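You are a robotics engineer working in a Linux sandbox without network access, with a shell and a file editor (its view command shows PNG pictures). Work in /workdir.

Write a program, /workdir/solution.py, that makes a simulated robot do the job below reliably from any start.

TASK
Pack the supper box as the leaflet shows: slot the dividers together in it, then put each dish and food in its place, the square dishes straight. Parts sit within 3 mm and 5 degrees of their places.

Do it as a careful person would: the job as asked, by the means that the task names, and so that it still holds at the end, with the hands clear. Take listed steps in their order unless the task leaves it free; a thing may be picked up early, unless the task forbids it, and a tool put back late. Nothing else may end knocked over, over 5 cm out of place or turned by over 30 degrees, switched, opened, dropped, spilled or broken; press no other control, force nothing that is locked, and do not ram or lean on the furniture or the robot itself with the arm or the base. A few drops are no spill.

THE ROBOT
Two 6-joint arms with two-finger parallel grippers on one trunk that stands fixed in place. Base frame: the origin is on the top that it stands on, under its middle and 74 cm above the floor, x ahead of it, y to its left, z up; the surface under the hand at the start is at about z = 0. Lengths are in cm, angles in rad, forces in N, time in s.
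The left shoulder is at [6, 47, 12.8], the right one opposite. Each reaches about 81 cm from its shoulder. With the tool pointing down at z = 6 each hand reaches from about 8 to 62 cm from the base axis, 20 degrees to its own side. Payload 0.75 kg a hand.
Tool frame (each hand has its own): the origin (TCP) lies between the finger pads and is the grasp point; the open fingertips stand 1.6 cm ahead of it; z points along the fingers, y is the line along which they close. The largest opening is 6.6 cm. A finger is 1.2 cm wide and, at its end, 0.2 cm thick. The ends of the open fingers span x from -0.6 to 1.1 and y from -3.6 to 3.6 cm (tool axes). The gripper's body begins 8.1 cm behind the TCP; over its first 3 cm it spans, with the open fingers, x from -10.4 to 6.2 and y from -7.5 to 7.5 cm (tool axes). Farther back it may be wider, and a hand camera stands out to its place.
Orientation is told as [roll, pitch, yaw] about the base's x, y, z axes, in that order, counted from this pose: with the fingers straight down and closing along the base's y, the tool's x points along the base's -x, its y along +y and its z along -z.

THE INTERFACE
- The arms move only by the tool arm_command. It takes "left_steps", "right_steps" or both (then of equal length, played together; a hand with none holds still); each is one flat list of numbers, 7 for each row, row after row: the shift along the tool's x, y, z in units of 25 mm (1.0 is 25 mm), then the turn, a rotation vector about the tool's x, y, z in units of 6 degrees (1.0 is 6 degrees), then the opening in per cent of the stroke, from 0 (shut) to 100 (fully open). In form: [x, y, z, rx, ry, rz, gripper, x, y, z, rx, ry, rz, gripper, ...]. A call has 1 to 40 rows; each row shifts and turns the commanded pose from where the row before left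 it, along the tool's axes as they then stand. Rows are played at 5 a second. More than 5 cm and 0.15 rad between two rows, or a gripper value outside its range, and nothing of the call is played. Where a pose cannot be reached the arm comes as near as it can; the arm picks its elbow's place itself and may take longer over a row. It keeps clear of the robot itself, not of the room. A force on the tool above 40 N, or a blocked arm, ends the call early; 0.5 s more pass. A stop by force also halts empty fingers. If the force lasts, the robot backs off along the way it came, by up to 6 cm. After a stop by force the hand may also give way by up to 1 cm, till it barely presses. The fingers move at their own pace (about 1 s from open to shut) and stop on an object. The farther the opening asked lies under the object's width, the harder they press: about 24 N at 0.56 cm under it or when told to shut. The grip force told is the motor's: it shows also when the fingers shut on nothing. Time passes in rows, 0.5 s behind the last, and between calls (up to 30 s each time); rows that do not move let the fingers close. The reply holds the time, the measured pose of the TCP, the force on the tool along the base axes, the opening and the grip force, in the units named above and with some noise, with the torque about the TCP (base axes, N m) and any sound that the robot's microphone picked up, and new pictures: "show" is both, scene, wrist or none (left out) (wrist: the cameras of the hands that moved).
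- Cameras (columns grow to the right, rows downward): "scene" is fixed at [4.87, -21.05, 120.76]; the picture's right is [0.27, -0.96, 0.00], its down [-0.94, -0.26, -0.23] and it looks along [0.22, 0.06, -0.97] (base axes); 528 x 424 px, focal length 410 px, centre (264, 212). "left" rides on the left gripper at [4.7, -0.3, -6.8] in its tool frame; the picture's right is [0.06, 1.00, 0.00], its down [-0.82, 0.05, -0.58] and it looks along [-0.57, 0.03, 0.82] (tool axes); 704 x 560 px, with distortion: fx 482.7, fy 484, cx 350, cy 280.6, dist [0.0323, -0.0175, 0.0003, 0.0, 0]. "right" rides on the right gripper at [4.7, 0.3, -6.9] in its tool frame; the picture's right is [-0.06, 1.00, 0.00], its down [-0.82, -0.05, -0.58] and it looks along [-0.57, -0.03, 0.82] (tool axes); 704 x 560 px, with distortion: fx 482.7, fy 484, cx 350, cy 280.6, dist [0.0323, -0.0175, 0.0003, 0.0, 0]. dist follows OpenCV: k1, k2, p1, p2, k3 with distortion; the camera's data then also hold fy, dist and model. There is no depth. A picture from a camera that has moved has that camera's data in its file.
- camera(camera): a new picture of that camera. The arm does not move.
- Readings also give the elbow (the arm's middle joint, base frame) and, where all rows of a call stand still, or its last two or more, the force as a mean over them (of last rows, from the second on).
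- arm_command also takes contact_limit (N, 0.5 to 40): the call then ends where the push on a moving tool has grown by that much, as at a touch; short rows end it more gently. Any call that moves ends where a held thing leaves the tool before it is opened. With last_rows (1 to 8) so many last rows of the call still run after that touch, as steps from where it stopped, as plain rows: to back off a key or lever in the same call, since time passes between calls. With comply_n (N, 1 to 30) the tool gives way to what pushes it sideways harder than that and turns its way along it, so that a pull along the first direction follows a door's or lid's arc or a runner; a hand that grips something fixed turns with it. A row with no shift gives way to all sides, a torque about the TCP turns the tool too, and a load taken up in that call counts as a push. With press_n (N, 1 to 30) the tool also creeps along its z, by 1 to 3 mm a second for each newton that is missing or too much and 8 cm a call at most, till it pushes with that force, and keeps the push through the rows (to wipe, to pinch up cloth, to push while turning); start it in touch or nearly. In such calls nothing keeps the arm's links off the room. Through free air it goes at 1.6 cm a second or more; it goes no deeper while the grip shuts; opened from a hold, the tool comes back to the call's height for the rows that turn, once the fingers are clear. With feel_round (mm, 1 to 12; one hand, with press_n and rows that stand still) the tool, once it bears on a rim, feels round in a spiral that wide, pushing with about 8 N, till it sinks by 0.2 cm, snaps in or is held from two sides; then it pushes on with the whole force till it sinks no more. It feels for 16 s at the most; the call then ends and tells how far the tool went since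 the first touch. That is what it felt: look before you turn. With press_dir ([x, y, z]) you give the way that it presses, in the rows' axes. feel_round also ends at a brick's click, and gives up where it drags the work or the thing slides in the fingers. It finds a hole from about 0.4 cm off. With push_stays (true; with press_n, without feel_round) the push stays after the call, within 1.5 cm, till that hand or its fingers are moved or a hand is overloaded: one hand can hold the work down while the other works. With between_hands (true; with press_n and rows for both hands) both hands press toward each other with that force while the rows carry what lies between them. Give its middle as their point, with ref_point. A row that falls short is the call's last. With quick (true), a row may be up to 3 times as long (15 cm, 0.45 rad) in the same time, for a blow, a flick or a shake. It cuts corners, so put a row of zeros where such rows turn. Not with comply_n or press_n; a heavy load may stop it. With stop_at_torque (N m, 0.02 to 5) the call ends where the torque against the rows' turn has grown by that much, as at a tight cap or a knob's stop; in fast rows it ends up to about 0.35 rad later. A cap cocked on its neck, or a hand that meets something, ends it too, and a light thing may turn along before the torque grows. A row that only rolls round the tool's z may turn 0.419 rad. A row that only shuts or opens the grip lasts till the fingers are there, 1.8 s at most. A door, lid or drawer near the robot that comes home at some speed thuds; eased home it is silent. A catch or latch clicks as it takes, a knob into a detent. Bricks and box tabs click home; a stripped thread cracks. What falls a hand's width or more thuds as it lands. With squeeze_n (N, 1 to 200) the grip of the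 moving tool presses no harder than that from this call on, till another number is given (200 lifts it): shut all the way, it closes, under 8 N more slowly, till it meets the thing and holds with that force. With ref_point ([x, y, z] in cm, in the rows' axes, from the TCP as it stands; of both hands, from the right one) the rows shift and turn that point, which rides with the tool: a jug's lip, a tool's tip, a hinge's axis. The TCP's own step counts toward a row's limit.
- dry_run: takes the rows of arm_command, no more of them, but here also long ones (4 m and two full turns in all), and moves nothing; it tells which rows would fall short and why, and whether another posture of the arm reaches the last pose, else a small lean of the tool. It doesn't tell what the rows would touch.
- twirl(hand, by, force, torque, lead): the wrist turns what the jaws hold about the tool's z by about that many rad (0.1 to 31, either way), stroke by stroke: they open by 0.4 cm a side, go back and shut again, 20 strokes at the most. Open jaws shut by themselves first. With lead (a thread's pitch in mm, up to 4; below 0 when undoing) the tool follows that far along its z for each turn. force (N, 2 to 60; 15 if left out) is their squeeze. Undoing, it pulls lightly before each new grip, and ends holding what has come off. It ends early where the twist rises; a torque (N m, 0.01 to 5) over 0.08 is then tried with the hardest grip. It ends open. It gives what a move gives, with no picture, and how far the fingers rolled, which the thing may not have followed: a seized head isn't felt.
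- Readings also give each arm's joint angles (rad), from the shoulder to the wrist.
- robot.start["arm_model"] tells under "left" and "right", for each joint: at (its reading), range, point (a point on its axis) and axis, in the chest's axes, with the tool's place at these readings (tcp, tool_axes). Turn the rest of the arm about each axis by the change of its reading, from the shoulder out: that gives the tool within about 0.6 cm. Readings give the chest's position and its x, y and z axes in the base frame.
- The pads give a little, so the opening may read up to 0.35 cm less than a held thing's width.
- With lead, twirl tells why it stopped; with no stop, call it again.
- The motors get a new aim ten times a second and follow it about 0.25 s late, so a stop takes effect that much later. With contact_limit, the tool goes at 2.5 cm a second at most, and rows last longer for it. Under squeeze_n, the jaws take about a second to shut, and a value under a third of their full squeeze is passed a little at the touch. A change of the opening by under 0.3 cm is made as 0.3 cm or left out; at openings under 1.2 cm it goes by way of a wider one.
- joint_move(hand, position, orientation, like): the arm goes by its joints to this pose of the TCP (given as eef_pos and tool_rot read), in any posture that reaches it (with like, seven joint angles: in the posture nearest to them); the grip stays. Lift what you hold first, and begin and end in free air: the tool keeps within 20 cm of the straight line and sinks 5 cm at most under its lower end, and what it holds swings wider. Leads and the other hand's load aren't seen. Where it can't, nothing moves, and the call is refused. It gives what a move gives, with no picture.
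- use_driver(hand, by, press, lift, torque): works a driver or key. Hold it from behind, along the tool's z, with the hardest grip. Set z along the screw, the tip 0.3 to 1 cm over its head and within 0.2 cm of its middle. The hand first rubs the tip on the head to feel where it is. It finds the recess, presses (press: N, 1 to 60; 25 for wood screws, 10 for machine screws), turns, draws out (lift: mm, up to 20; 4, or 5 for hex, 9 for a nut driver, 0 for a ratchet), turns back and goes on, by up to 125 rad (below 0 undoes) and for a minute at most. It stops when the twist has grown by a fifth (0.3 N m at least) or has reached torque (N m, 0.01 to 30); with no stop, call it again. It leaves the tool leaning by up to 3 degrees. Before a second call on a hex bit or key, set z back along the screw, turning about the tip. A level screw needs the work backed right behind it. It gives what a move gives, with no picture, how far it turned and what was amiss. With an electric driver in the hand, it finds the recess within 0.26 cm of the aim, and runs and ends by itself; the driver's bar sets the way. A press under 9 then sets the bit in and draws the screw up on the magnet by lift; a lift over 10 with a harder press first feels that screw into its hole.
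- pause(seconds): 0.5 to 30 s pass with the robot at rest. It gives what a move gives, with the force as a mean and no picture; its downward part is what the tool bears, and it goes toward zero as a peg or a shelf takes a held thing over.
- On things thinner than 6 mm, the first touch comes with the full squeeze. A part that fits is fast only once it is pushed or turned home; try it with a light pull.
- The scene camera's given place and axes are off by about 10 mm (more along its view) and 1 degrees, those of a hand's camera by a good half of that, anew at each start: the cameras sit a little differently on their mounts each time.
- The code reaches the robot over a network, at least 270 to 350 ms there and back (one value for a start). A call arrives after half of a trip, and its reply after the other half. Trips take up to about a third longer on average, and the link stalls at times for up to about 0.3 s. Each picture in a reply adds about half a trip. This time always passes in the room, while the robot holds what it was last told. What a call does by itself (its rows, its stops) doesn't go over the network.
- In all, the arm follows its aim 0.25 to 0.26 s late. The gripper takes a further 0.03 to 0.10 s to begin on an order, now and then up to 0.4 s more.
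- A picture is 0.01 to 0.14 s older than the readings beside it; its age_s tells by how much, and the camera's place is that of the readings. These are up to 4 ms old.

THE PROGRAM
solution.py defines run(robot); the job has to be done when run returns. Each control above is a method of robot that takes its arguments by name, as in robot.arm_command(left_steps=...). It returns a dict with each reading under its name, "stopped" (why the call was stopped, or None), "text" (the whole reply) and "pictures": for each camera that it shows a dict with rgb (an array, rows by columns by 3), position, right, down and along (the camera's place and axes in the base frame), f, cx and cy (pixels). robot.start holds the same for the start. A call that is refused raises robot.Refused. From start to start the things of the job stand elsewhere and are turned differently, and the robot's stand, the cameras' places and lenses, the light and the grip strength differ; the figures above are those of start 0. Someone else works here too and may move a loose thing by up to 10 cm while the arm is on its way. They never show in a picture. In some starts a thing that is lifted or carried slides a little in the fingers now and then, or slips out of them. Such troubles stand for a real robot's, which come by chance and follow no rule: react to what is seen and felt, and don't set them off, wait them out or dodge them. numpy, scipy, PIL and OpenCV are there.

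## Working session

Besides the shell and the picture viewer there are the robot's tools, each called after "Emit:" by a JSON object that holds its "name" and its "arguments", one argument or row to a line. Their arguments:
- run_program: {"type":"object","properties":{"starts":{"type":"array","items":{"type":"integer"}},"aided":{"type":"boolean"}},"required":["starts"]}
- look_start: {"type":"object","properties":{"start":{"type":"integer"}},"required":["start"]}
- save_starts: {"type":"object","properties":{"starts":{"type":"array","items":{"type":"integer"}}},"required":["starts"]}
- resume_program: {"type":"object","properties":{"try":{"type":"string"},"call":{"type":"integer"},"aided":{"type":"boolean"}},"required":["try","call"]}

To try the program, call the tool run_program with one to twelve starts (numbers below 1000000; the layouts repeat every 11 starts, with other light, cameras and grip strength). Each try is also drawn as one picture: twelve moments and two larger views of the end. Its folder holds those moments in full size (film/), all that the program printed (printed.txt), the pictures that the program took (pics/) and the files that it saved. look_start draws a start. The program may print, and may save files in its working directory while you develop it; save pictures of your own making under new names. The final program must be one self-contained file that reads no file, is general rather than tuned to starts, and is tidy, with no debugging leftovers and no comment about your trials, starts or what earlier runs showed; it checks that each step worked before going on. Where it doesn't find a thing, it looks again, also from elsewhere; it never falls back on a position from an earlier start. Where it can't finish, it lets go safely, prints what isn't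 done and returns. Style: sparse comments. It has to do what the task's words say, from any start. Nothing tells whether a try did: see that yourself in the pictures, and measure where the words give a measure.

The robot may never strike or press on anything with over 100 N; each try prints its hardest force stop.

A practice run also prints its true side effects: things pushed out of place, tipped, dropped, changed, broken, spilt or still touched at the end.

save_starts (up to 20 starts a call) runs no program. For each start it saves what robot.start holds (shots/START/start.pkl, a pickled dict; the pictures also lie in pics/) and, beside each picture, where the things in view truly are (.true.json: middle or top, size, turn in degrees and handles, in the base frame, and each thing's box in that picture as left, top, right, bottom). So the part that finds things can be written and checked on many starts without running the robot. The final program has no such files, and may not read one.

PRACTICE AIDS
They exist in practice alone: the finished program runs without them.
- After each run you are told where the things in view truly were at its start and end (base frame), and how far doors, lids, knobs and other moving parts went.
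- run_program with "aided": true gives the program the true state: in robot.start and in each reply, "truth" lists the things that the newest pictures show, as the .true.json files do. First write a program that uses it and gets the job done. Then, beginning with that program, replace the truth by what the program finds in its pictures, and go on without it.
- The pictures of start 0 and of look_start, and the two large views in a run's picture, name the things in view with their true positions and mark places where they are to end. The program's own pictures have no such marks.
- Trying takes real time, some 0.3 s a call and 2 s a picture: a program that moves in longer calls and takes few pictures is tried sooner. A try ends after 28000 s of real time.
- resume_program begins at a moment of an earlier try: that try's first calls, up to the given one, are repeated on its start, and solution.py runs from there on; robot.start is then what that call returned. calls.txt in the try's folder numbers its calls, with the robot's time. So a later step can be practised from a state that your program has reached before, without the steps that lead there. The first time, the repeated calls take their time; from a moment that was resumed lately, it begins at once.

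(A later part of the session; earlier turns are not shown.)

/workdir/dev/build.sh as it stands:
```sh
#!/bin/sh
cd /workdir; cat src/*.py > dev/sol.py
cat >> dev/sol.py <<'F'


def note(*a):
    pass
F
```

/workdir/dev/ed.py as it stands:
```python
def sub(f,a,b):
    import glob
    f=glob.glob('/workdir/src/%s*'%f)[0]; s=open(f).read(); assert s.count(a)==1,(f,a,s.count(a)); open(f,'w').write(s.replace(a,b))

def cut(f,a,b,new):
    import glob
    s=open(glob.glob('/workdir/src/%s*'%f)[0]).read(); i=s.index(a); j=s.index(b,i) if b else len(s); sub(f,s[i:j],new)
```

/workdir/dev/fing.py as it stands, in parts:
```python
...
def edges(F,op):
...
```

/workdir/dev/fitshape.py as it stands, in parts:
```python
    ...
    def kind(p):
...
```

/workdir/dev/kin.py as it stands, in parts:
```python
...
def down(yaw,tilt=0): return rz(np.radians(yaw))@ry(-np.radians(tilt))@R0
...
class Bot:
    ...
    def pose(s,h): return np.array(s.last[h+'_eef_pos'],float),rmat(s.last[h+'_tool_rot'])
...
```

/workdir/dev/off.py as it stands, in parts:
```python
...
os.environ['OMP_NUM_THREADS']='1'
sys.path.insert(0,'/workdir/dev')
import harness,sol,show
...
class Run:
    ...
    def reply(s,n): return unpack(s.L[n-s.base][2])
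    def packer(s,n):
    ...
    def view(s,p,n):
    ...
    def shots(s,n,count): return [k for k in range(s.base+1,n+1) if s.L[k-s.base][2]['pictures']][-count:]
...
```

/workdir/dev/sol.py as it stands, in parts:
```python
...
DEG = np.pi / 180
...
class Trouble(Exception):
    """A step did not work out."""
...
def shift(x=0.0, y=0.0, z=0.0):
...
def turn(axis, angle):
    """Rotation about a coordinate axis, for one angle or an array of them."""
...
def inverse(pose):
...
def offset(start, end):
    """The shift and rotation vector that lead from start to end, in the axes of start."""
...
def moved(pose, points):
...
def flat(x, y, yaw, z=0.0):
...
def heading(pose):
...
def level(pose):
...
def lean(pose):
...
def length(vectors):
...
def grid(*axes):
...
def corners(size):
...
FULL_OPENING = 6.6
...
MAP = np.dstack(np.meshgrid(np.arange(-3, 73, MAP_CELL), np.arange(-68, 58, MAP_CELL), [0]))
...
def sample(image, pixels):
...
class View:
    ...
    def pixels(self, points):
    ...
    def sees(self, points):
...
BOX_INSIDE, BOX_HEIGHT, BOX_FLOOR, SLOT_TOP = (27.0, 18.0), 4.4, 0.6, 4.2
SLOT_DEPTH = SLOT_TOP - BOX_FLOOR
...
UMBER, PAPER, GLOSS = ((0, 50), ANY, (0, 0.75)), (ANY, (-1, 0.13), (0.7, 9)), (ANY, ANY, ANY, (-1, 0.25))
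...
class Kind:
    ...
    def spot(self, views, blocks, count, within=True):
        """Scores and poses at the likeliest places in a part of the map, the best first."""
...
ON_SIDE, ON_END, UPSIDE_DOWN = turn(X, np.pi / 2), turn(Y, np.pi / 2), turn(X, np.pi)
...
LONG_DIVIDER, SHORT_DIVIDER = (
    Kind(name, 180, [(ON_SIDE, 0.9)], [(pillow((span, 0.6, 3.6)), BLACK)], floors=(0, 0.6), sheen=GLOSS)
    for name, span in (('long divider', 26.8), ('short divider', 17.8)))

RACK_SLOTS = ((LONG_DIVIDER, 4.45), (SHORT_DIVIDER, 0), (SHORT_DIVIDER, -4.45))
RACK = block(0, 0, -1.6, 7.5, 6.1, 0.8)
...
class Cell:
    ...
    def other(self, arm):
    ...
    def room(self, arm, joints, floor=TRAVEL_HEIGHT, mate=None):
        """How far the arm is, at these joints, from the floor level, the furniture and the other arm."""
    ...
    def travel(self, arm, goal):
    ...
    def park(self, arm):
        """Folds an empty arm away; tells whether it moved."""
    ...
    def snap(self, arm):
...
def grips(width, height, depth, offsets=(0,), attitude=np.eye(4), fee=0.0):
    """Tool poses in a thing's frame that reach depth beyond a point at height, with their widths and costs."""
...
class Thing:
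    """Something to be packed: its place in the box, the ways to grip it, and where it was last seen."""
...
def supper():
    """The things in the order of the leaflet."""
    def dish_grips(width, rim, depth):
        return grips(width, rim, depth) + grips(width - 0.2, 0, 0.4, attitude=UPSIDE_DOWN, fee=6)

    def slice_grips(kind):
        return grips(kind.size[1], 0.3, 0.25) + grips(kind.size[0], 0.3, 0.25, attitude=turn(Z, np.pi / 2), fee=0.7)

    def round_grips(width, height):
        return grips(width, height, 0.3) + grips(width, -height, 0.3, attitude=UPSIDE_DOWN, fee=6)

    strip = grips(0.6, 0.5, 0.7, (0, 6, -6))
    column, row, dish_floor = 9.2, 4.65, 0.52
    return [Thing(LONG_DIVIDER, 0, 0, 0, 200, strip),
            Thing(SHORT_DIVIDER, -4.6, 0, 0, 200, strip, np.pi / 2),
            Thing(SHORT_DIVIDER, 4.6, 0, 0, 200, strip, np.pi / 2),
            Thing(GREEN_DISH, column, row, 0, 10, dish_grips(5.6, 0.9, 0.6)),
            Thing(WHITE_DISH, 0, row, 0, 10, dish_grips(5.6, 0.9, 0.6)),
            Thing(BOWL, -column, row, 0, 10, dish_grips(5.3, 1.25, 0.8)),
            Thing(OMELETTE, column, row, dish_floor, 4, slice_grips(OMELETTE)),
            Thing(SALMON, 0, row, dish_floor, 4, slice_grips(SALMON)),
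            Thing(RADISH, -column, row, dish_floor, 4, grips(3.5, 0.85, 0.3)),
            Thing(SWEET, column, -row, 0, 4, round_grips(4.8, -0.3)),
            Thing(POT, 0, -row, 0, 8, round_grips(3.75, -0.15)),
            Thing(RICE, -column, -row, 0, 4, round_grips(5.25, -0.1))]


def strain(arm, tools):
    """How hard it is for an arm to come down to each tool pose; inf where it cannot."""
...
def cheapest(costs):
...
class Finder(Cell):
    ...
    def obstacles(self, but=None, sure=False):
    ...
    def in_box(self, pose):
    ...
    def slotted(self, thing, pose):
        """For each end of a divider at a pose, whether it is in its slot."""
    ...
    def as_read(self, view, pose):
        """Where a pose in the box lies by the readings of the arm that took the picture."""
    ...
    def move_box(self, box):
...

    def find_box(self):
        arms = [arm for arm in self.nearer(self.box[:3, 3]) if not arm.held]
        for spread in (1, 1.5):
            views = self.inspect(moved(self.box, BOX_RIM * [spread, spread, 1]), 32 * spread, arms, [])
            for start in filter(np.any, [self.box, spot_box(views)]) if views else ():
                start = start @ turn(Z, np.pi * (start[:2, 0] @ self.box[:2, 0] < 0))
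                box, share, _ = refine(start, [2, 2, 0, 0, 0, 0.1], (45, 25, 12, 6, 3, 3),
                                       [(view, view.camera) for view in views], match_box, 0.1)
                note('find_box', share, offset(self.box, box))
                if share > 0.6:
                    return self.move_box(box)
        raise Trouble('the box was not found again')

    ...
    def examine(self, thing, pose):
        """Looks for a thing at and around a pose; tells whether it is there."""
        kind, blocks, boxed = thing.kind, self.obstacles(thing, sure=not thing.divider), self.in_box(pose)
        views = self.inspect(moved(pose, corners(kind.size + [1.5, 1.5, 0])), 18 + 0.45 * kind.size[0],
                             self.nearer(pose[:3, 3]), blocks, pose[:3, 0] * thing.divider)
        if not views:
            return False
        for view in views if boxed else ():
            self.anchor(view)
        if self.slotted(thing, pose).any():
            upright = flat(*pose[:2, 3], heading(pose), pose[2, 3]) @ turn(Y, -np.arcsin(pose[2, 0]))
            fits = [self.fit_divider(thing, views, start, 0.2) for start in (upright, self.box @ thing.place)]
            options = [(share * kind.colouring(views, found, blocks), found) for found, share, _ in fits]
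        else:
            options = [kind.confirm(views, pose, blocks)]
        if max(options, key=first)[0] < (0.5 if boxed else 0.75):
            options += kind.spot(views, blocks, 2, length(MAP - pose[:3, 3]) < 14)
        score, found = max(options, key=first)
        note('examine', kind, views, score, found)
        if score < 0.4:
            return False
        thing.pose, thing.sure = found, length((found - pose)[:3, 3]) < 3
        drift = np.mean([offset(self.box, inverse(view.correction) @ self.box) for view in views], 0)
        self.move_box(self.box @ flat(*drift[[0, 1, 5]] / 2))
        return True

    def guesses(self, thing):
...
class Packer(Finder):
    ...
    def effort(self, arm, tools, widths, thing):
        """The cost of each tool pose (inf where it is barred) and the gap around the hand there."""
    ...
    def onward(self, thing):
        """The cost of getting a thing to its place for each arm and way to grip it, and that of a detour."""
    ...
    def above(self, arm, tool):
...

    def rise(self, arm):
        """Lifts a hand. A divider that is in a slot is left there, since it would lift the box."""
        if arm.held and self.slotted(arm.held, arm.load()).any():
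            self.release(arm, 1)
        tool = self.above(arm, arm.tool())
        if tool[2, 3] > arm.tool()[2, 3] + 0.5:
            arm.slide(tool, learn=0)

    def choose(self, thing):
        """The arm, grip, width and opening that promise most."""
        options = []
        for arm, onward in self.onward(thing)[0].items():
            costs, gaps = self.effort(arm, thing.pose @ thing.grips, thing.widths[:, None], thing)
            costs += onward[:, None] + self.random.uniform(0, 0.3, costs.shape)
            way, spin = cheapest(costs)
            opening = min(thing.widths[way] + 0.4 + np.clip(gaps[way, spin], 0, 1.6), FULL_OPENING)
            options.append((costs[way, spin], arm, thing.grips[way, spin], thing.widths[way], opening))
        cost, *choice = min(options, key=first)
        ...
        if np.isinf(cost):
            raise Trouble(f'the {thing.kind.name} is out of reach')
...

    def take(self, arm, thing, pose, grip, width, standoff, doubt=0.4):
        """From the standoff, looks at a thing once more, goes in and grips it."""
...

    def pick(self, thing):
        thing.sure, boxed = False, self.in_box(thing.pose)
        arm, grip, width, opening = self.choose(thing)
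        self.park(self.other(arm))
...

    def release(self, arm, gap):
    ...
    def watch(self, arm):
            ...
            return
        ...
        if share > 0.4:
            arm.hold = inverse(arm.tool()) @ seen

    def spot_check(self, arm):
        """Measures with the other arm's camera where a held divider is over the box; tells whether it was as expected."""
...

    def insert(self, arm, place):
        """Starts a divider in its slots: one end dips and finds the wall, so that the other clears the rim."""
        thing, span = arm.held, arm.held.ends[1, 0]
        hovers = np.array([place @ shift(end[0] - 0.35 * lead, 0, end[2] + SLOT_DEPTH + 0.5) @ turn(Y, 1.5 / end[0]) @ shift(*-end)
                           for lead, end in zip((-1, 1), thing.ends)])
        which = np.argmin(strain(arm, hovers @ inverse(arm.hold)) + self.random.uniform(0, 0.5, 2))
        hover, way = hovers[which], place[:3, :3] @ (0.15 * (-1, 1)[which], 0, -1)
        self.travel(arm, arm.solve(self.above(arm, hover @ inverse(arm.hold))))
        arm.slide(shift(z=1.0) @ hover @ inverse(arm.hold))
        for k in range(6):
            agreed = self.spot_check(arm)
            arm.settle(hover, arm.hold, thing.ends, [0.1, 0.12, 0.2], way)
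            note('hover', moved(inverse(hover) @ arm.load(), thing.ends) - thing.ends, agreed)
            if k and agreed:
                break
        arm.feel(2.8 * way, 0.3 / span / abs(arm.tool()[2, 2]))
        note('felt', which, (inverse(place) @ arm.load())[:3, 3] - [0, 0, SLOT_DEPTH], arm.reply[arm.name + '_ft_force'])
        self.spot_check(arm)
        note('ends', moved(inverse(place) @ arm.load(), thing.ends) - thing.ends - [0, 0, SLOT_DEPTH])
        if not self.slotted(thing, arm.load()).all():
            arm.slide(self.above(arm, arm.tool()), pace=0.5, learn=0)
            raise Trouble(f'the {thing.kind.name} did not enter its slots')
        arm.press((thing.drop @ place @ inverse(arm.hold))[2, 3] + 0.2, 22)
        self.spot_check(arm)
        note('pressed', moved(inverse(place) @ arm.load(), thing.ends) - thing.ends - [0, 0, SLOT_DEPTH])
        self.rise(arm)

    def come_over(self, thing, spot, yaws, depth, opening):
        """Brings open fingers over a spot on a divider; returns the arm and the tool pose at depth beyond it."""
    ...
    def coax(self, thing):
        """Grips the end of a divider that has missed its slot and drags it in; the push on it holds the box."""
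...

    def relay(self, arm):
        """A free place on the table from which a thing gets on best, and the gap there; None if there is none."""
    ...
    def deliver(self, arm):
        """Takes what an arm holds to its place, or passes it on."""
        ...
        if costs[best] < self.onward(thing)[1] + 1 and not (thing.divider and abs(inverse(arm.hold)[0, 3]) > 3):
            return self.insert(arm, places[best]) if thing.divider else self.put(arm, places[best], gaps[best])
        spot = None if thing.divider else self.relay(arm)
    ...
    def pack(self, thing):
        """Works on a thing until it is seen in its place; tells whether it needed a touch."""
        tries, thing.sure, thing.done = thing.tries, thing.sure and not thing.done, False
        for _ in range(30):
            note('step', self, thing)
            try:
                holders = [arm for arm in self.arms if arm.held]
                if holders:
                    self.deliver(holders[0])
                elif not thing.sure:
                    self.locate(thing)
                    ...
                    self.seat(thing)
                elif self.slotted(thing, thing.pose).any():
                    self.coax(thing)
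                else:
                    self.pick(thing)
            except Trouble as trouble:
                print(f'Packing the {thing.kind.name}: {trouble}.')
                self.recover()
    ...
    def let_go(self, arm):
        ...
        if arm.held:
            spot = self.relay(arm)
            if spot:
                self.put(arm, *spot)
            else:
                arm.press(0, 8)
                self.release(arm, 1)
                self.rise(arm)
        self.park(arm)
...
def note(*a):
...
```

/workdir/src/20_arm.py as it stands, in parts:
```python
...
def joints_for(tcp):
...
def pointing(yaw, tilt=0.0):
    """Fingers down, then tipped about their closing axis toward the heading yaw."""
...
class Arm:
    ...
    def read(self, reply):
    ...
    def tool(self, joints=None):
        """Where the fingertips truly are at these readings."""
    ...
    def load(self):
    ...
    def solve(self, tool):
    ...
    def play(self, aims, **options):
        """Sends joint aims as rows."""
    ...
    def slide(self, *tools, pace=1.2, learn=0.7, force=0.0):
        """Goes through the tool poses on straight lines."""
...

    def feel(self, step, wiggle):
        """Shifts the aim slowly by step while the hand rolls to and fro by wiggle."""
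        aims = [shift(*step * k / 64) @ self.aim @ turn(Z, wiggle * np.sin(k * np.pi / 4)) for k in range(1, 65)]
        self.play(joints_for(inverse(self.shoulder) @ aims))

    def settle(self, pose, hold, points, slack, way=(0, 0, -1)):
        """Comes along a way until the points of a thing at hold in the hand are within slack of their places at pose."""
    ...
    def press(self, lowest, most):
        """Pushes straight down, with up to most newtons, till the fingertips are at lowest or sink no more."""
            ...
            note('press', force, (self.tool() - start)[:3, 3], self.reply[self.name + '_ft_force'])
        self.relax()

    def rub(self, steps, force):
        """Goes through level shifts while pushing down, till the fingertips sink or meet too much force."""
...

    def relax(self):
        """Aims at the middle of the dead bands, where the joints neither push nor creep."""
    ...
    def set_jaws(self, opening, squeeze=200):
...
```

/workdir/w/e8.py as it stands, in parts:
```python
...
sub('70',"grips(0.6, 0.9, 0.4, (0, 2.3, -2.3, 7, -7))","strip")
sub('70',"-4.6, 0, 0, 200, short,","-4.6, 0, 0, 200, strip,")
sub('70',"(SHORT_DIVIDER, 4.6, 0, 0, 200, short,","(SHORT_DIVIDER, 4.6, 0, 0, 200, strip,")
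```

```bash
cd /workdir; cat > w/e22.py <<'E'
import sys; sys.path.insert(0,'/workdir/dev')
from ed import *
# box follows
sub('70','''        drift = np.mean([offset(self.box, inverse(view.correction) @ self.box) for view in views], 0)
        self.move_box(self.box @ flat(*drift[[0, 1, 5]] / 2))
        return True
''','''        self.follow_box(views)
        return True
''')
sub('70','''    def find_box(self):
''','''    def follow_box(self, views):
        """Takes the box to be where anchored pictures show it; returns the change."""
        drift = np.mean([offset(self.box, inverse(view.correction) @ self.box) for view in views], 0)
        change = self.box @ flat(*drift[[0, 1, 5]]) @ inverse(self.box)
        self.move_box(change @ self.box)
        return change

    def find_box(self):
''')
sub('80','''        arm.hold = inverse(arm.tool()) @ seen
        return clear and''','''        arm.hold = inverse(arm.tool()) @ self.follow_box(views) @ seen
        return clear and''')
cut('80','    def insert(','    def come_over(','''    def insert(self, arm, place):
        """Starts a divider at a place in the box: one end dips and finds the wall, so that the other clears the rim."""
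        thing = arm.held
        hovers = np.array([place @ shift(*end + [-0.35 * np.sign(end[0]), 0, SLOT_DEPTH + 0.5]) @ turn(Y, 1.5 / end[0]) @ shift(*-end)
                           for end in thing.ends])
        which = np.argmin(strain(arm, self.box @ hovers @ inverse(arm.hold)) + self.random.uniform(0, 0.5, 2))
        hover, way = hovers[which], (self.box @ place)[:3, :3] @ (0.08 * (-1, 1)[which], 0, -1)
        self.travel(arm, arm.solve(self.above(arm, shift(z=1) @ self.box @ hover @ inverse(arm.hold))))
        for k in range(6):
            agreed = self.spot_check(arm)
            arm.settle(self.box @ hover, arm.hold, thing.ends, [0.1, 0.12, 0.2], way)
            note('hover', moved(inverse(self.box @ hover) @ arm.load(), thing.ends) - thing.ends, agreed)
            if k and agreed:
                break
        arm.feel(2.8 * way, 0.3 / thing.ends[1, 0] / abs(arm.tool()[2, 2]))
        # Its turn in the fingers is not felt.
        arm.hold = inverse(arm.tool()) @ flat(*arm.load()[:2, 3], heading(arm.load()), arm.load()[2, 3])
        try:
            self.spot_check(arm)
        finally:
            note('ends', which, moved(inverse(self.box @ place) @ arm.load(), thing.ends) - thing.ends - [0, 0, SLOT_DEPTH])
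        if not self.slotted(thing, arm.load()).all():
            arm.slide(self.above(arm, arm.tool()), pace=0.5, learn=0)
            raise Trouble(f'the {thing.kind.name} did not enter its slots')
        arm.press(arm.tool()[2, 3] - (arm.load() - thing.drop @ place)[2, 3] + 0.2, 22)
        self.rise(arm)

''')
sub('80','''        try:
            self.spot_check(arm)
        finally:
            note('ends\'''','''        self.spot_check(arm)
        note('ends\'''')
sub('80','''self.insert(arm, places[best]) if thing.divider''','''self.insert(arm, thing.place @ thing.spins[best]) if thing.divider''')
# lying dividers
sub('70','''    strip = grips(0.6, 0.5, 0.7, (0, 6, -6))
''','''    def strip_grips(*offsets):
        """By the faces from the top edge or, if it lies flat, by both edges."""
        return grips(0.6, 0.5, 0.7, offsets[:3]) + [
            way for side in (ON_SIDE, inverse(ON_SIDE)) for depth, fee in ((0.15, 3), (-0.1, 5))
            for way in grips(3.6, 0, depth, offsets, side, fee)]

    long, short = strip_grips(0, 6, -6, 11, -11), strip_grips(0, 6, -6)
''')
sub('70','Thing(LONG_DIVIDER, 0, 0, 0, 200, strip)','Thing(LONG_DIVIDER, 0, 0, 0, 200, long)')
sub('70','-4.6, 0, 0, 200, strip,','-4.6, 0, 0, 200, short,')
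sub('70',', 4.6, 0, 0, 200, strip,',', 4.6, 0, 0, 200, short,')
sub('50','floors=(0, 0.6), sheen=GLOSS)','floors=(0, 0.6, 1.6, BOX_HEIGHT), sheen=GLOSS)')
sub('50','''RACK_SLOTS =''','''NOTCHES = {LONG_DIVIDER: grid((-4.6, 4.6), [0], (0.5, 0.9, 1.3)), SHORT_DIVIDER: grid([0], [0], (-0.5, -0.9, -1.3))}


def notched(kind, views, pose):
    """How much lighter than the divider around them the places of its notches are."""
    points = moved(pose, NOTCHES[kind][:, None] + grid(np.linspace(-1.2, 1.2, 13), [0], [0]))
    lines = np.vstack([sample(view.rgb[..., 0], view.pixels(points)) * view.sees(points).all(1)[:, None] for view in views])
    return (lines[:, 4:-4].max(1) - np.maximum(lines[:, 0], lines[:, -1]).astype(float)).mean()


RACK_SLOTS =''')
sub('70','''        thing.pose, thing.sure = found, length''','''        if thing.divider and lean(found) > 50 * DEG:
            note('notches', notched(kind, views, found), notched(kind, views, found @ UPSIDE_DOWN))
            found = max(found, found @ UPSIDE_DOWN, key=functools.partial(notched, kind, views))
        thing.pose, thing.sure = found, length''')
sub('80','''                else:
                    self.pick(thing)
''','''                elif thing is self.things[1] and twin.pose is not None and lean(thing.pose) > lean(twin.pose) + 0.3:
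                    thing.pose, twin.pose, thing.sure = twin.pose, thing.pose, False
                else:
                    self.pick(thing)
''')
sub('80','''        for _ in range(30):
''','''        twin = self.things[2]
        for _ in range(30):
''')
E
python3 w/e22.py; sh dev/build.sh; cat > w/t20.py <<'E'
exec(open('/workdir/dev/off.py').read())
R=Run('035_start44'); p=R.packer(196); V=[R.view(p,k) for k in R.shots(196,2)]; t=p.things[1]
print(notched(t.kind,V,t.pose),notched(t.kind,V,t.pose@UPSIDE_DOWN))
t0=time.time(); S=t.kind.spot(V,p.obstacles(t),2,length(MAP-t.pose[:3,3])<14); print(time.time()-t0,[(s,q[:3,3],lean(q)/DEG) for s,q in S])
sol.note=lambda *a:print(*a)
for drop in (0,1):
    if drop: p.things[2].pose=None
    t0=time.time()
    try: print(p.choose(t))
    except Trouble as e: print(e)
    print(time.time()-t0)
E
python3 w/t20.py
```

```text
0.0 45.166666666666664
1.450139045715332 [(np.float64(0.6037267080745342), array([36.94, 19.41,  1.87]), np.float64(90.09416126912174)), (np.float64(0.4759615384615385), array([37.19, 19.39,  1.93]), np.float64(89.80168231681691))]
choose short divider [np.float64(inf), np.float64(inf)] left 0.0 [ 0.   0.  -0.2] [np.float64(0.6), np.float64(1.0)]
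the short divider is out of reach
0.04353141784667969
choose short divider [np.float64(12.789083301751365), np.float64(23.49957769889983)] left 90.00000000000001 [6.05 0.09 0.  ] [np.float64(3.6), np.float64(4.172208124592513)]
[<sol.Arm object at 0x7f9d90d0c590>, array([[ 0.87, -0.  , -0.5 ,  6.05],
       [-0.5 , -0.  , -0.87,  0.09],
       [-0.  ,  1.  , -0.  ,  0.  ],
       [ 0.  ,  0.  ,  0.  ,  1.  ]]), np.float64(3.6), np.float64(4.172208124592513)]
0.041533708572387695
```

```bash
cd /workdir; cat > w/e23.py <<'E'
import sys; sys.path.insert(0,'/workdir/dev')
from ed import *
cut('80','            costs, gaps = self.effort(arm, thing.pose @ thing.grips','    def take(','''            costs = self.effort(arm, thing.pose @ thing.grips, thing.widths[:, None], thing)[0]
            costs += onward[:, None] + self.random.uniform(0, 0.3, costs.shape)
            way, spin = cheapest(costs)
            options.append((costs[way, spin], arm, thing.grips[way, spin], thing.widths[way]))
        cost, arm, grip, width = min(options, key=first)
        note('choose', thing.kind.name, [option[0] for option in options], arm.name, lean(thing.pose @ grip @ UPSIDE_DOWN) / DEG, grip[:3, 3], width)
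        if np.isinf(cost):
            raise Trouble(f'the {thing.kind.name} is out of reach')
        wider = np.linspace(0, 1.6, 17)
        gaps = self.effort(arm, np.array([thing.pose @ grip] * len(wider)), width + wider, thing)[1]
        return arm, grip, width, min(width + 0.4 + wider[gaps > np.minimum(gaps[0], wider / 2) - 0.03].max(), FULL_OPENING)

''')
sub('80','''    def pick(self, thing):
        thing.sure, boxed = False, self.in_box(thing.pose)
''','''    def pick(self, thing):
        thing.sure, boxed = False, self.in_box(thing.pose)
''')
E
python3 w/e23.py; sh dev/build.sh; tail -3 runs/035_start44/calls.txt | cut -c1-150; ls runs/035_start44/ck; cat > solution.py <<'E'
import sys; sys.path.insert(0,'/workdir/dev'); import harness
def body(p):
    for t in p.things[1:3]: p.pack(t)
def run(robot): harness.go(robot,resume=('035_start44',191),body=body,troubles=4)
E
```

```text
194 498.7 s arm_command
195 502.6 s arm_command
196 503.6 s arm_command
107.pkl
149.pkl
154.pkl
173.pkl
177.pkl
182.pkl
192.pkl
196.pkl
```

Emit:
{"name": "resume_program", "arguments": {
  "try": "035_start44",
  "call": 191,
  "aided": true
}}

```text
start 44: the program ran to its end; ended at 493 s after 0 calls; force stops 0; side effects: sb short1 is still touched; picture: runs/036_start44/film.png
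truly, at the start (base frame, cm): lacquer supper box middle [37.7, -15.2, 2.2], turned -67.0 degrees; long divider middle [43.4, 18.2, 2.4], turned -99.0 degrees; short divider middle [34.5, 19.6, 2.4], turned -99.0 degrees; short divider middle [38.9, 18.9, 2.4], turned -99.0 degrees; little blue bowl middle [11.2, 3.5, 1.3], turned -157.0 degrees; square white dish middle [3.3, 16.6, 0.9], turned 41.0 degrees; square green dish middle [17.5, 17.6, 0.9], turned -172.0 degrees; simmered radish round middle [49.9, -35.9, 1.6], turned -104.0 degrees; grilled salmon piece middle [47.9, -42.1, 1.2], turned 10.0 degrees; rolled omelette slice middle [29.3, -63.6, 1.2], turned 0.0 degrees; moulded rice cake middle [20.5, -58.0, 1.9], turned 84.0 degrees; lidded soy pot middle [35.1, -45.0, 3.7], turned 158.0 degrees; pink bean sweet middle [42.5, -61.2, 1.6], turned -164.0 degrees; food board middle [32.4, -46.0, 0.6], turned -90.0 degrees; pickled plums jar middle [68.9, 44.0, 4.3], turned -78.0 degrees; rice seasoning jar middle [67.7, 35.0, 4.8], turned -96.0 degrees
truly, at the end (base frame, cm): lacquer supper box middle [37.1, -14.1, 2.2], turned -67.0 degrees; long divider middle [37.1, -14.1, 2.4], turned -67.0 degrees; short divider middle [34.5, 19.6, 2.4], turned -98.0 degrees; short divider middle [38.8, 18.9, 9.5], turned -98.0 degrees; little blue bowl middle [11.2, 3.5, 1.3], turned -157.0 degrees; square white dish middle [3.3, 16.6, 0.9], turned 41.0 degrees; square green dish middle [17.5, 17.6, 0.9], turned -172.0 degrees; simmered radish round middle [49.9, -35.9, 1.6], turned -104.0 degrees; grilled salmon piece middle [47.9, -42.1, 1.2], turned 10.0 degrees; moulded rice cake middle [20.5, -58.0, 1.9], turned 84.0 degrees; lidded soy pot middle [35.1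, -45.0, 3.7], turned 158.0 degrees; pink bean sweet middle [42.5, -61.2, 1.6], turned -164.0 degrees; divider rack middle [38.9, 18.9, 0.8], turned -98.0 degrees; food board middle [32.4, -46.0, 0.6], turned -90.0 degrees; rice seasoning jar middle [67.7, 35.0, 4.8], turned -96.0 degrees; pickled plums jar middle [68.9, 44.0, 4.3], turned -78.0 degrees
Traceback (most recent call last):
  File "/workdir/dev/harness.py", line 80, in go
    try: body(Packer(robot)) if body else sol.run(robot)
              ~~~~~~^^^^^^^
  File "/workdir/dev/harness.py", line 67, in hooked
    restore(p,pickle.load(open('/workdir/runs/%s/ck/%d.pkl'%resume,'rb')))
                          ~~~~^^^^^^^^^^^^^^^^^^^^^^^^^^^^^^^^^^^^^^^^^^
FileNotFoundError: [Errno 2] No such file or directory: '/workdir/runs/035_start44/ck/191.pkl'
```

```bash
cd /workdir; grep -v " step \| anchor \| press \| settle \| swing " runs/036_start44/log.txt | cut -c1-170
```

```text
191 t493 r0 CRASH Traceback (most recent call last): File "/workdir/dev/harness.py", line 80, in go try: body(Packer(robot)) if body else sol.run(robot) ~~~~~~^^^^^^^ Fil
```

```bash
cd /workdir; sed -i 's/,191)/,192)/' solution.py
```

```text
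(no output)
```

Emit:
{"name": "resume_program", "arguments": {
  "try": "035_start44",
  "call": 192,
  "aided": true
}}

```text
start 44: the program ran to its end; ended at 757 s after 106 calls; force stops 0; side effects: sb short1 is still touched; picture: runs/037_start44/film.png
truly, at the start (base frame, cm): lacquer supper box middle [37.7, -15.2, 2.2], turned -67.0 degrees; long divider middle [43.4, 18.2, 2.4], turned -99.0 degrees; short divider middle [34.5, 19.6, 2.4], turned -99.0 degrees; short divider middle [38.9, 18.9, 2.4], turned -99.0 degrees; little blue bowl middle [11.2, 3.5, 1.3], turned -157.0 degrees; square white dish middle [3.3, 16.6, 0.9], turned 41.0 degrees; square green dish middle [17.5, 17.6, 0.9], turned -172.0 degrees; simmered radish round middle [49.9, -35.9, 1.6], turned -104.0 degrees; grilled salmon piece middle [47.9, -42.1, 1.2], turned 10.0 degrees; rolled omelette slice middle [29.3, -63.6, 1.2], turned 0.0 degrees; moulded rice cake middle [20.5, -58.0, 1.9], turned 84.0 degrees; lidded soy pot middle [35.1, -45.0, 3.7], turned 158.0 degrees; pink bean sweet middle [42.5, -61.2, 1.6], turned -164.0 degrees; food board middle [32.4, -46.0, 0.6], turned -90.0 degrees; pickled plums jar middle [68.9, 44.0, 4.3], turned -78.0 degrees; rice seasoning jar middle [67.7, 35.0, 4.8], turned -96.0 degrees
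truly, at the end (base frame, cm): lacquer supper box middle [40.4, -11.8, 2.2], turned -62.0 degrees; long divider middle [40.5, -11.8, 2.4], turned -62.0 degrees; short divider middle [34.5, 19.6, 2.4], turned -98.0 degrees; short divider middle [40.1, -17.7, 11.1], turned 23.0 degrees; little blue bowl middle [11.2, 3.5, 1.3], turned -157.0 degrees; square white dish middle [3.3, 16.6, 0.9], turned 41.0 degrees; square green dish middle [17.5, 17.6, 0.9], turned -172.0 degrees; simmered radish round middle [49.9, -35.9, 1.6], turned -104.0 degrees; grilled salmon piece middle [47.9, -42.1, 1.2], turned 10.0 degrees; rolled omelette slice middle [29.3, -63.6, 1.2], turned 0.0 degrees; moulded rice cake middle [20.5, -58.0, 1.9], turned 84.0 degrees; lidded soy pot middle [35.1, -45.0, 3.7], turned 158.0 degrees; pink bean sweet middle [42.5, -61.2, 1.6], turned -164.0 degrees; leaflet middle [65.6, -13.1, 13.3], turned -90.0 degrees; divider rack middle [38.9, 18.9, 0.8], turned -98.0 degrees; food board middle [32.4, -46.0, 0.6], turned -90.0 degrees
Packing the short divider: the short divider was not gripped well.
Lifting the hand: the left arm was stopped (stopped in row 4 (left hand): the held thing left the tool; the commanded pose is now the measured one).
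Packing the short divider: the short divider did not enter its slots.
Packing the short divider: the box was not where it had been.
Packing the short divider: the box was not where it had been.
```

```bash
cd /workdir; grep -v " step \| anchor \| press \| settle \| swing " runs/037_start44/log.txt | cut -c1-170
```

```text
196 t504 r7 examine short divider 0.90 <38.63 18.30 2.09 y-98.2 t0.9> TRUE d[-0.14 -0.08 0.31] y0.5 t0
196 t504 r7 miss short divider [-14.26 -33.69 -0.31] [ 0.67 0.59 58.49] 0
196 t504 r7 choose short divider 7.04 12.70 left 39.83 [-5.55 0. -0.04] 0.60
201 t515 r13 take short divider 0.71 1.00 <38.55 18.38 2.19 y-98.0 t0.7> [-0.07 -0.09 0.1 -0.01 0.01 0. ] TRUE d[-0.06 0.01 0.21] y0.3 t0
207 t525 r18 gripped 2.29 0.60 [ 0.14 -0.08 0.17 0. -0. -0.01]
208 t526 r19 PRINT Packing the short divider: the short divider was not gripped well.
209 t528 r20 PRINT Lifting the hand: the left arm was stopped (stopped in row 4 (left hand): the held thing left the tool; the commanded pose is now the measured one).
213 t539 r27 examine short divider 0.79 <38.58 18.37 2.23 y-98.1 t0.3> TRUE d[-0.08 -0.02 0.17] y0.4 t0
213 t539 r27 miss short divider [-14.24 -33.77 -0.17] [ 0.32 0.11 58.6 ] 0
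213 t539 r27 choose short divider 6.47 12.07 left 40.06 [-5.55 0. -0.04] 0.60
218 t551 r33 take short divider 0.92 1.00 <38.54 18.50 2.37 y-97.8 t0.5> [-0.13 -0.06 0.14 -0. -0.01 0. ] TRUE d[0.05 0.04 0.03] y0.2 t0
221 t557 r36 gripped 0.52 0.60 [-0.01 0.07 0.09 -0.01 -0. 0. ]
222 t560 r38 deliver short divider left inf -1.00
222 t560 r38 meeting 1.02 4.17 [27.12 -8.7 18.66] 10.74
229 t580 r54 watch short divider 0.96 <26.30 -8.44 17.31 y-77.8 t12.5> [ 0.03 -0.1 -0.09] [ 0.07 0.67 -0.04] TRUE d[-0.01 0.02 0.09] y0.2 t12
234 t596 r66 take short divider 0.90 1.00 <26.38 -8.54 17.32 y-77.9 t12.2> [ 0.11 0.06 0.02 -0. -0.01 0. ] TRUE d[-0.14 -0.13 0.38] y0.2 t12
239 t605 r72 gripped 0.55 0.60 [-0.07 -0.05 0.19 0. -0.01 0. ]
241 t609 r76 deliver short divider right 1.55 0.20
249 t631 r94 watch short divider 0.98 True <38.56 -19.07 11.53 y23.1 t9.9> [-0.37 -0.16 0.35] [-0.11 0.07 -0.18] TRUE d[0.07 0.1 0.07] y0.2 t10
251 t637 r98 hover [[-0. 0.05 0.02] [-0. -0.05 0.01]] False
256 t649 r109 watch short divider 0.95 True <38.85 -18.20 8.06 y22.1 t8.8> [ 0.1 -0.01 0.02] [-0.23 0.71 -0.88] TRUE d[-0.07 0.13 0.04] y1.3 t10
258 t653 r112 hover [[ 0.03 -0.02 0.09] [ 0.03 -0.06 0.09]] False
263 t665 r122 watch short divider 0.97 True <38.68 -18.33 8.08 y23.7 t10.5> [-0.14 0. 0.02] [-0.01 -0.63 0.39] TRUE d[0.16 0.17 0.12] y0.7 t11
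264 t668 r124 hover [[-0. 0.02 0.03] [-0. 0.04 0.1 ]] True
271 t694 r152 watch short divider 0.99 True <38.95 -18.18 5.99 y24.3 t3.3> [ 0.32 0.04 -0.25] [-0.02 -3.4 0.89] TRUE d[-0.02 0.09 0.01] y0.2 t3
271 t694 r152 ends 0 [[ 0.2 -0.09 -0.52] [ 0.16 0.16 0.5 ]]
272 t698 r156 PRINT Packing the short divider: the short divider did not enter its slots.
273 t699 r158 deliver short divider right 1.31 0.24
285 t725 r190 find_box 0.87 [ 0. -1.55 0. 0. -0. 0.04]
285 t725 r190 PRINT Packing the short divider: the box was not where it had been.
286 t727 r192 deliver short divider right 1.33 0.24
298 t757 r229 find_box 0.81 [ 0.71 -2.53 0. 0. -0. 0.04]
298 t757 r229 PRINT Packing the short divider: the box was not where it had been.
298 t757 r229 ABORT 
```

```bash
cd /workdir; awk '$1>=263' runs/037_start44/log.txt | cut -c1-170; python3 - <<'E'
exec(open('/workdir/dev/off.py').read())
R=Run('037_start44'); p=R.packer(241); a=p.arms[1]; P=p.box@p.things[1].place
for n in range(263,299):
    r=R.reply(n); a.read(r); print(n,(inverse(P)@a.tool())[:3,3],r['right_ft_force'],[(t['name'][:7],t['centre'],t['yaw'],t['tilt']) for t in r.get('truth') or [] if t['name'] in('lacquer supper box','short divider') and t['centre'][1]<0] if r['pictures'] else '')
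E
ls runs/037_start44/ov
```

```text
263 t665 r122 anchor 0.96 200 [-0.01 -0.01 0.09] [ 0.02 -0.14 0.02]
263 t665 r122 anchor 0.83 99 [ 0.01 -0.03 0.03] [0.07 0.1 0.2 ]
263 t665 r122 watch short divider 0.97 True <38.68 -18.33 8.08 y23.7 t10.5> [-0.14 0. 0.02] [-0.01 -0.63 0.39] TRUE d[0.16 0.17 0.12] y0.7 t11
264 t668 r124 settle right 0 [0. 0.04 0.1 ]
264 t668 r124 hover [[-0. 0.02 0.03] [-0. 0.04 0.1 ]] True
271 t694 r152 anchor 0.96 129 [ 0.02 0.08 -0.03] [ 0.2 -0. -0.13]
271 t694 r152 anchor 0.95 190 [0.02 0.04 0.01] [ 0.05 -0.02 -0.05]
271 t694 r152 watch short divider 0.99 True <38.95 -18.18 5.99 y24.3 t3.3> [ 0.32 0.04 -0.25] [-0.02 -3.4 0.89] TRUE d[-0.02 0.09 0.01] y0.2 t3
271 t694 r152 ends 0 [[ 0.2 -0.09 -0.52] [ 0.16 0.16 0.5 ]]
272 t698 r156 PRINT Packing the short divider: the short divider did not enter its slots.
273 t699 r158 step short divider
273 t699 r158 deliver short divider right 1.31 0.24
276 t705 r165 swing right [-0.13 -0.74 0.55 0.86 -0.69 -0.61] [0.07 0.82 0.45 0.1 0.07 0.05]
281 t714 r178 anchor 0.90 168 [ 0.02 -1.58 0.05] [-0.04 0.05 2.42]
285 t725 r190 find_box 0.87 [ 0. -1.55 0. 0. -0. 0.04]
285 t725 r190 PRINT Packing the short divider: the box was not where it had been.
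286 t727 r192 step short divider
286 t727 r192 deliver short divider right 1.33 0.24
289 t733 r199 swing right [-0.13 -0.76 0.92 0.51 -0.82 -0.86] [0.07 0.64 0.45 0.1 0.06 0.05]
294 t744 r214 anchor 0.31 211 [ 0.67 -0.23 0.14] [-0.19 -0.32 2.18]
298 t757 r229 find_box 0.81 [ 0.71 -2.53 0. 0. -0. 0.04]
298 t757 r229 PRINT Packing the short divider: the box was not where it had been.
298 t757 r229 ABORT 
263 [-0.19 -0.17  4.96] [0.2, 0.5, 0.4] [('lacquer', [37.1, -14.1, 2.2], -67.0, 0), ('short d', [38.8, -18.2, 8.2], 24.0, 11)]
264 [-0.29 -0.21  4.92] [1.1, 0.8, 1.4] 
265 [-0.27 -0.16  3.34] [0.2, -0.7, 1.4] 
266 [-0.2  -0.19  2.97] [0.1, -1.6, 14.2] 
267 [-0.21 -0.2   2.98] [3.2, 0.4, 0.0] 
268 [-0.21 -0.18  3.05] [0.8, 1.1, 0.1] 
269 [-0.21 -0.18  3.07] [1.2, 0.9, -0.8] [('lacquer', [37.1, -14.1, 2.2], -67.0, 0), ('short d', [38.9, -18.2, 5.9], 24.0, 3)]
270 [-0.16 -0.17  3.11] [0.9, 0.8, -0.1] 
271 [-0.15 -0.17  3.12] [0.6, -0.4, -0.1] [('lacquer', [37.1, -14.1, 2.2], -67.0, 0), ('short d', [38.9, -18.2, 6.0], 24.0, 3)]
272 [ 0.03 -0.21  6.92] [0.1, 0.5, -0.3] 
273 [-0.02 -0.24  7.  ] [-0.2, -1.2, 0.2] 
274 [ 0.2  -0.06  7.98] [2.3, 2.2, 0.1] 
275 [ 0.03 -0.53  8.  ] [-3.7, -4.7, 0.2] 
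276 [0.7  0.23 7.94] [2.8, 4.8, -0.2] 
277 [0.71 0.22 7.95] [-0.8, -0.8, -0.4] 
278 [0.7  0.2  7.97] [-0.2, 0.3, 0.7] 
279 [0.7  0.2  7.98] [-0.7, 0.0, 0.2] [('lacquer', [38.5, -13.5, 2.2], -64.0, 0), ('short d', [38.2, -18.9, 10.7], 23.0, 38)]
280 [0.68 0.21 8.01] [-1.5, -0.2, 0.8] 
281 [0.68 0.21 8.02] [-0.5, -0.4, -0.5] [('lacquer', [38.5, -13.5, 2.2], -64.0, 0), ('short d', [38.2, -18.9, 10.7], 23.0, 38)]
282 [0.67 0.21 8.04] [-0.3, 0.6, -0.2] 
283 [0.67 0.21 8.04] [0.1, -0.1, 0.3] [('lacquer', [38.5, -13.5, 2.2], -64.0, 0), ('short d', [38.2, -18.9, 10.8], 24.0, 38)]
284 [0.66 0.2  8.06] [0.0, 0.2, 0.3] 
285 [0.66 0.2  8.06] [-1.0, 0.1, -0.5] [('lacquer', [38.5, -13.5, 2.2], -64.0, 0), ('short d', [38.2, -18.9, 10.8], 24.0, 38)]
286 [0.66 0.19 8.07] [-1.2, -0.5, 0.0] 
287 [-1.71 -0.08  8.  ] [-4.7, -3.6, 0.2] 
288 [-2.05 -0.44  7.98] [-3.4, -4.1, 0.0] 
289 [-1.56 -0.06  8.38] [4.8, 6.2, 1.5] 
290 [-1.53 -0.1   8.39] [1.5, 1.2, -0.2] 
291 [-1.54 -0.14  8.4 ] [-0.1, 2.1, 0.2] 
292 [-1.54 -0.14  8.4 ] [0.3, 1.9, 0.7] [('lacquer', [40.4, -11.7, 2.2], -62.0, 0), ('short d', [40.1, -17.7, 11.1], 23.0, 42)]
293 [-1.53 -0.15  8.41] [-0.1, 0.4, 0.0] 
294 [-1.53 -0.15  8.41] [-0.2, 0.4, 0.1] [('lacquer', [40.4, -11.7, 2.2], -62.0, 0), ('short d', [40.1, -17.7, 11.1], 23.0, 42)]
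295 [-1.52 -0.15  8.42] [-1.0, 0.5, -0.4] 
296 [-1.51 -0.16  8.43] [-0.2, 2.1, 0.0] [('lacquer', [40.4, -11.8, 2.2], -62.0, 0), ('short d', [40.1, -17.7, 11.1], 23.0, 42)]
297 [-1.51 -0.16  8.43] [-0.9, 1.1, -0.3] 
298 [-1.51 -0.16  8.43] [-1.3, 1.1, 0.0] [('lacquer', [40.4, -11.8, 2.2], -62.0, 0), ('short d', [40.1, -17.7, 11.1], 23.0, 42)]
196_examine.jpg
201_take.jpg
213_examine.jpg
218_take.jpg
229_watch.jpg
234_take.jpg
249_watch.jpg
256_watch.jpg
263_watch.jpg
271_watch.jpg
```

```bash
cd /workdir; cat > w/e24.py <<'E'
import sys; sys.path.insert(0,'/workdir/dev')
from ed import *
cut('20','    def feel(','    def settle(','''    def feel(self, step, wiggle):
        """Shifts the aim slowly by step, with a loose grip, while the hand rolls to and fro by wiggle."""
        aims = [shift(*step * k / 64) @ self.aim @ turn(Z, wiggle * np.sin(k * np.pi / 4)) for k in range(1, 65)]
        self.play(joints_for(inverse(self.shoulder) @ aims), squeeze_n=9)

''')
cut('20','''        self.relax()

    def rub(''','    def relax(','\n')
cut('80','    def rise(','    def choose(','''    def stuck(self, arm):
        return arm.held and self.slotted(arm.held, arm.load()).any()

    def rise(self, arm):
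        """Lifts a hand, unless that would lift the box."""
        tool = self.above(arm, arm.tool())
        if tool[2, 3] > arm.tool()[2, 3] + 0.5 and not self.stuck(arm):
            arm.slide(tool, learn=0)

''')
cut('80','    def insert(','    def relay(','''    def insert(self, arm, place):
        """Starts a divider at a place in the box: one end dips and finds the wall, so that the other clears the rim."""
        thing = arm.held
        hovers = np.array([place @ shift(*end + [-0.4 * np.sign(end[0]), 0, SLOT_DEPTH + 0.5]) @ turn(Y, 1.5 / end[0]) @ shift(*-end)
                           for end in thing.ends])
        which = np.argmin(strain(arm, self.box @ hovers @ inverse(arm.hold)) + self.random.uniform(0, 0.5, 2))
        hover, forward = hovers[which], (self.box @ place)[:3, 0] * (-1, 1)[which]
        way = 0.28 * forward - [0, 0, 1]
        self.travel(arm, arm.solve(self.above(arm, shift(z=1) @ self.box @ hover @ inverse(arm.hold))))
        for k in range(6):
            agreed = self.spot_check(arm)
            arm.settle(self.box @ hover, arm.hold, thing.ends, [0.1, 0.12, 0.2], way)
            note('hover', which, moved(inverse(self.box @ hover) @ arm.load(), thing.ends) - thing.ends, agreed)
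            if k and agreed:
                break
        arm.feel(2.7 * way, 0.3 / thing.ends[1, 0] / abs(arm.tool()[2, 2]))
        # By now the divider has turned level in the fingers and pushed the box a little.
        arm.hold = inverse(arm.tool()) @ shift(z=arm.load()[2, 3]) @ level(arm.load())
        self.move_box(shift(*0.4 * forward) @ self.box)
        self.work_in(arm)

    def work_in(self, arm):
        """Looks how a held divider stands; pushes it in if both ends are in their slots, else takes it out again."""
        thing = arm.held
        self.spot_check(arm)
        arm.set_jaws(0)
        note('ends', moved(inverse(self.box @ thing.place) @ arm.load(), thing.ends) - [0, 0, SLOT_DEPTH / 2])
        if self.slotted(thing, arm.load()).all():
            arm.press(arm.tool()[2, 3] - (arm.load() - thing.drop @ thing.place)[2, 3] + 0.2, 22)
            arm.relax()
            self.release(arm, 1)
        elif self.stuck(arm):
            self.draw_out(arm)
        self.rise(arm)

    def draw_out(self, arm):
        """Pulls the lower end of a divider out of its slot while the other hand holds the box down."""
        pose, helper = arm.load(), self.other(arm)
        spots = [flat(x, 9.3 * way, 0, BOX_HEIGHT) for x in (-11, -7, 0, 7, 11) for way in (1, -1)]
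        spots += [flat(13.8 * way, y, np.pi / 2, BOX_HEIGHT) for y in (-6, 6) for way in (1, -1)]
        _, tool = self.come_over([helper], self.box @ spots, 2, arm.held)
        helper.settle(shift(z=0.6) @ tool, np.eye(4), np.zeros((1, 3)), 0.15)
        helper.slide(shift(z=-0.2) @ tool, learn=0)
        helper.press(tool[2, 3] - 1, 18)
        lifted = shift(z=0.6) @ arm.tool()
        away = shift(*level(pose)[:3, 0] * np.sign(pose[2, 0]) * 2.6) @ lifted
        arm.slide(lifted, away, self.above(arm, shift(z=2) @ away), pace=0.4, learn=0)
        self.rise(helper)

    def come_over(self, arms, spots, opening, thing):
        """Brings both fingertips of an arm over one of the spots on an edge; returns the arm and the tool pose there."""
        tools = np.array([spot @ pointing(yaw * DEG, tilt * DEG) for spot in spots for yaw in (90, -90) for tilt in range(-45, 46, 5)])
        costs = np.array([self.effort(arm, shift(z=0.5) @ tools, opening, thing)[0] + 10 * (1 + tools[:, 2, 2]) for arm in arms])
        if len(arms) == 1:
            rooms = np.min([self.room(arms[0], arms[0].solve(shift(z=up) @ tools), 0) for up in (0, 5)], 0)
            costs += np.where(rooms > 0, np.maximum(3 - rooms, 0), np.inf)
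        which, best = cheapest(costs)
        arm = arms[which]
        note('over', costs.min(), arm.name, lean(tools[best] @ UPSIDE_DOWN) / DEG, tools[best])
        if np.isinf(costs.min()):
            raise Trouble('the place to press on is out of reach')
        self.park(self.other(arm))
        arm.jaws = opening
        self.travel(arm, arm.solve(shift(z=2.5) @ self.above(arm, tools[best])))
        return arm, self.as_read(self.snap(arm), tools[best])

    def seat(self, thing):
        """Pushes a divider home with both fingertips on its edge, where it stands highest."""
        place = self.box @ thing.place
        slope = thing.pose[2, 0] * np.sign(thing.pose[:3, 0] @ place[:3, 0])
        along = np.clip(slope * thing.ends[1, 0] ** 2, -3.2, 3.2)
        proud = thing.pose[2, 3] - place[2, 3] + slope * along + abs(slope) * FULL_OPENING / 2
        note('seat', along, proud)
        thing.sure, thing.tries = False, thing.tries + 1
        arm, tool = self.come_over(self.arms, [place @ shift(along, 0, SLOT_DEPTH / 2)], FULL_OPENING, thing)
        arm.settle(shift(z=proud + 0.7) @ tool, np.eye(4), corners((0, FULL_OPENING, 0)), 0.15)
        arm.slide(shift(z=proud - 0.2) @ tool, learn=0)
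        arm.press(tool[2, 3] - 0.8, min(18 + 4 * thing.tries, 30))
        thing.pose = shift(z=np.clip(arm.tool()[2, 3] - tool[2, 3], 0, SLOT_DEPTH - 0.5)) @ self.box @ thing.place
        self.rise(arm)

''')
sub('80','''                if holders:
                    self.deliver(holders[0])
''','''                if holders:
                    (self.work_in if self.stuck(holders[0]) else self.deliver)(holders[0])
''')
sub('80','''                elif self.slotted(thing, thing.pose).any():
                    self.coax(thing)
''','')
sub('90','''            spot = self.relay(arm)
''','''            spot = None if self.stuck(arm) else self.relay(arm)
''')
sub('90','''                arm.press(0, 8)
''','''                arm.press(0, 8)
                arm.relax()
''')
E
python3 w/e24.py; sh dev/build.sh; cat > solution.py <<'E'
import sys; sys.path.insert(0,'/workdir/dev'); import harness
def body(p):
    for t in p.things[1:3]: p.pack(t)
def run(robot): harness.go(robot,resume=('037_start44',241),body=body,troubles=3)
E
ls runs/037_start44/ck
```

```text
192.pkl
196.pkl
209.pkl
213.pkl
222.pkl
241.pkl
273.pkl
286.pkl
```

Emit:
{"name": "resume_program", "arguments": {
  "try": "037_start44",
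  "call": 241,
  "aided": true
}}

```text
start 44: the program ran to its end; ended at 1092 s after 203 calls; force stops 0; side effects: none; picture: runs/038_start44/film.png
truly, at the start (base frame, cm): lacquer supper box middle [37.7, -15.2, 2.2], turned -67.0 degrees; long divider middle [43.4, 18.2, 2.4], turned -99.0 degrees; short divider middle [34.5, 19.6, 2.4], turned -99.0 degrees; short divider middle [38.9, 18.9, 2.4], turned -99.0 degrees; little blue bowl middle [11.2, 3.5, 1.3], turned -157.0 degrees; square white dish middle [3.3, 16.6, 0.9], turned 41.0 degrees; square green dish middle [17.5, 17.6, 0.9], turned -172.0 degrees; simmered radish round middle [49.9, -35.9, 1.6], turned -104.0 degrees; grilled salmon piece middle [47.9, -42.1, 1.2], turned 10.0 degrees; rolled omelette slice middle [29.3, -63.6, 1.2], turned 0.0 degrees; moulded rice cake middle [20.5, -58.0, 1.9], turned 84.0 degrees; lidded soy pot middle [35.1, -45.0, 3.7], turned 158.0 degrees; pink bean sweet middle [42.5, -61.2, 1.6], turned -164.0 degrees; food board middle [32.4, -46.0, 0.6], turned -90.0 degrees; pickled plums jar middle [68.9, 44.0, 4.3], turned -78.0 degrees; rice seasoning jar middle [67.7, 35.0, 4.8], turned -96.0 degrees
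truly, at the end (base frame, cm): lacquer supper box middle [37.2, -13.9, 2.2], turned -68.0 degrees; long divider middle [37.2, -13.9, 2.4], turned -68.0 degrees; short divider middle [35.5, -9.7, 2.4], turned -158.0 degrees; short divider middle [39.0, -18.1, 2.4], turned -158.0 degrees; little blue bowl middle [11.2, 3.5, 1.3], turned -157.0 degrees; square white dish middle [3.3, 16.6, 0.9], turned 41.0 degrees; square green dish middle [17.5, 17.6, 0.9], turned -172.0 degrees; simmered radish round middle [49.9, -35.9, 1.6], turned -104.0 degrees; grilled salmon piece middle [47.9, -42.1, 1.2], turned 10.0 degrees; rolled omelette slice middle [29.3, -63.6, 1.2], turned 0.0 degrees; moulded rice cake middle [20.5, -58.0, 1.9], turned 84.0 degrees; lidded soy pot middle [35.1, -45.0, 3.7], turned 158.0 degrees; pink bean sweet middle [42.5, -61.2, 1.6], turned -164.0 degrees; food board middle [32.4, -46.0, 0.6], turned -90.0 degrees; leaflet middle [65.6, -13.1, 13.3], turned -90.0 degrees; divider rack middle [39.1, 18.9, 0.8], turned -99.0 degrees
```

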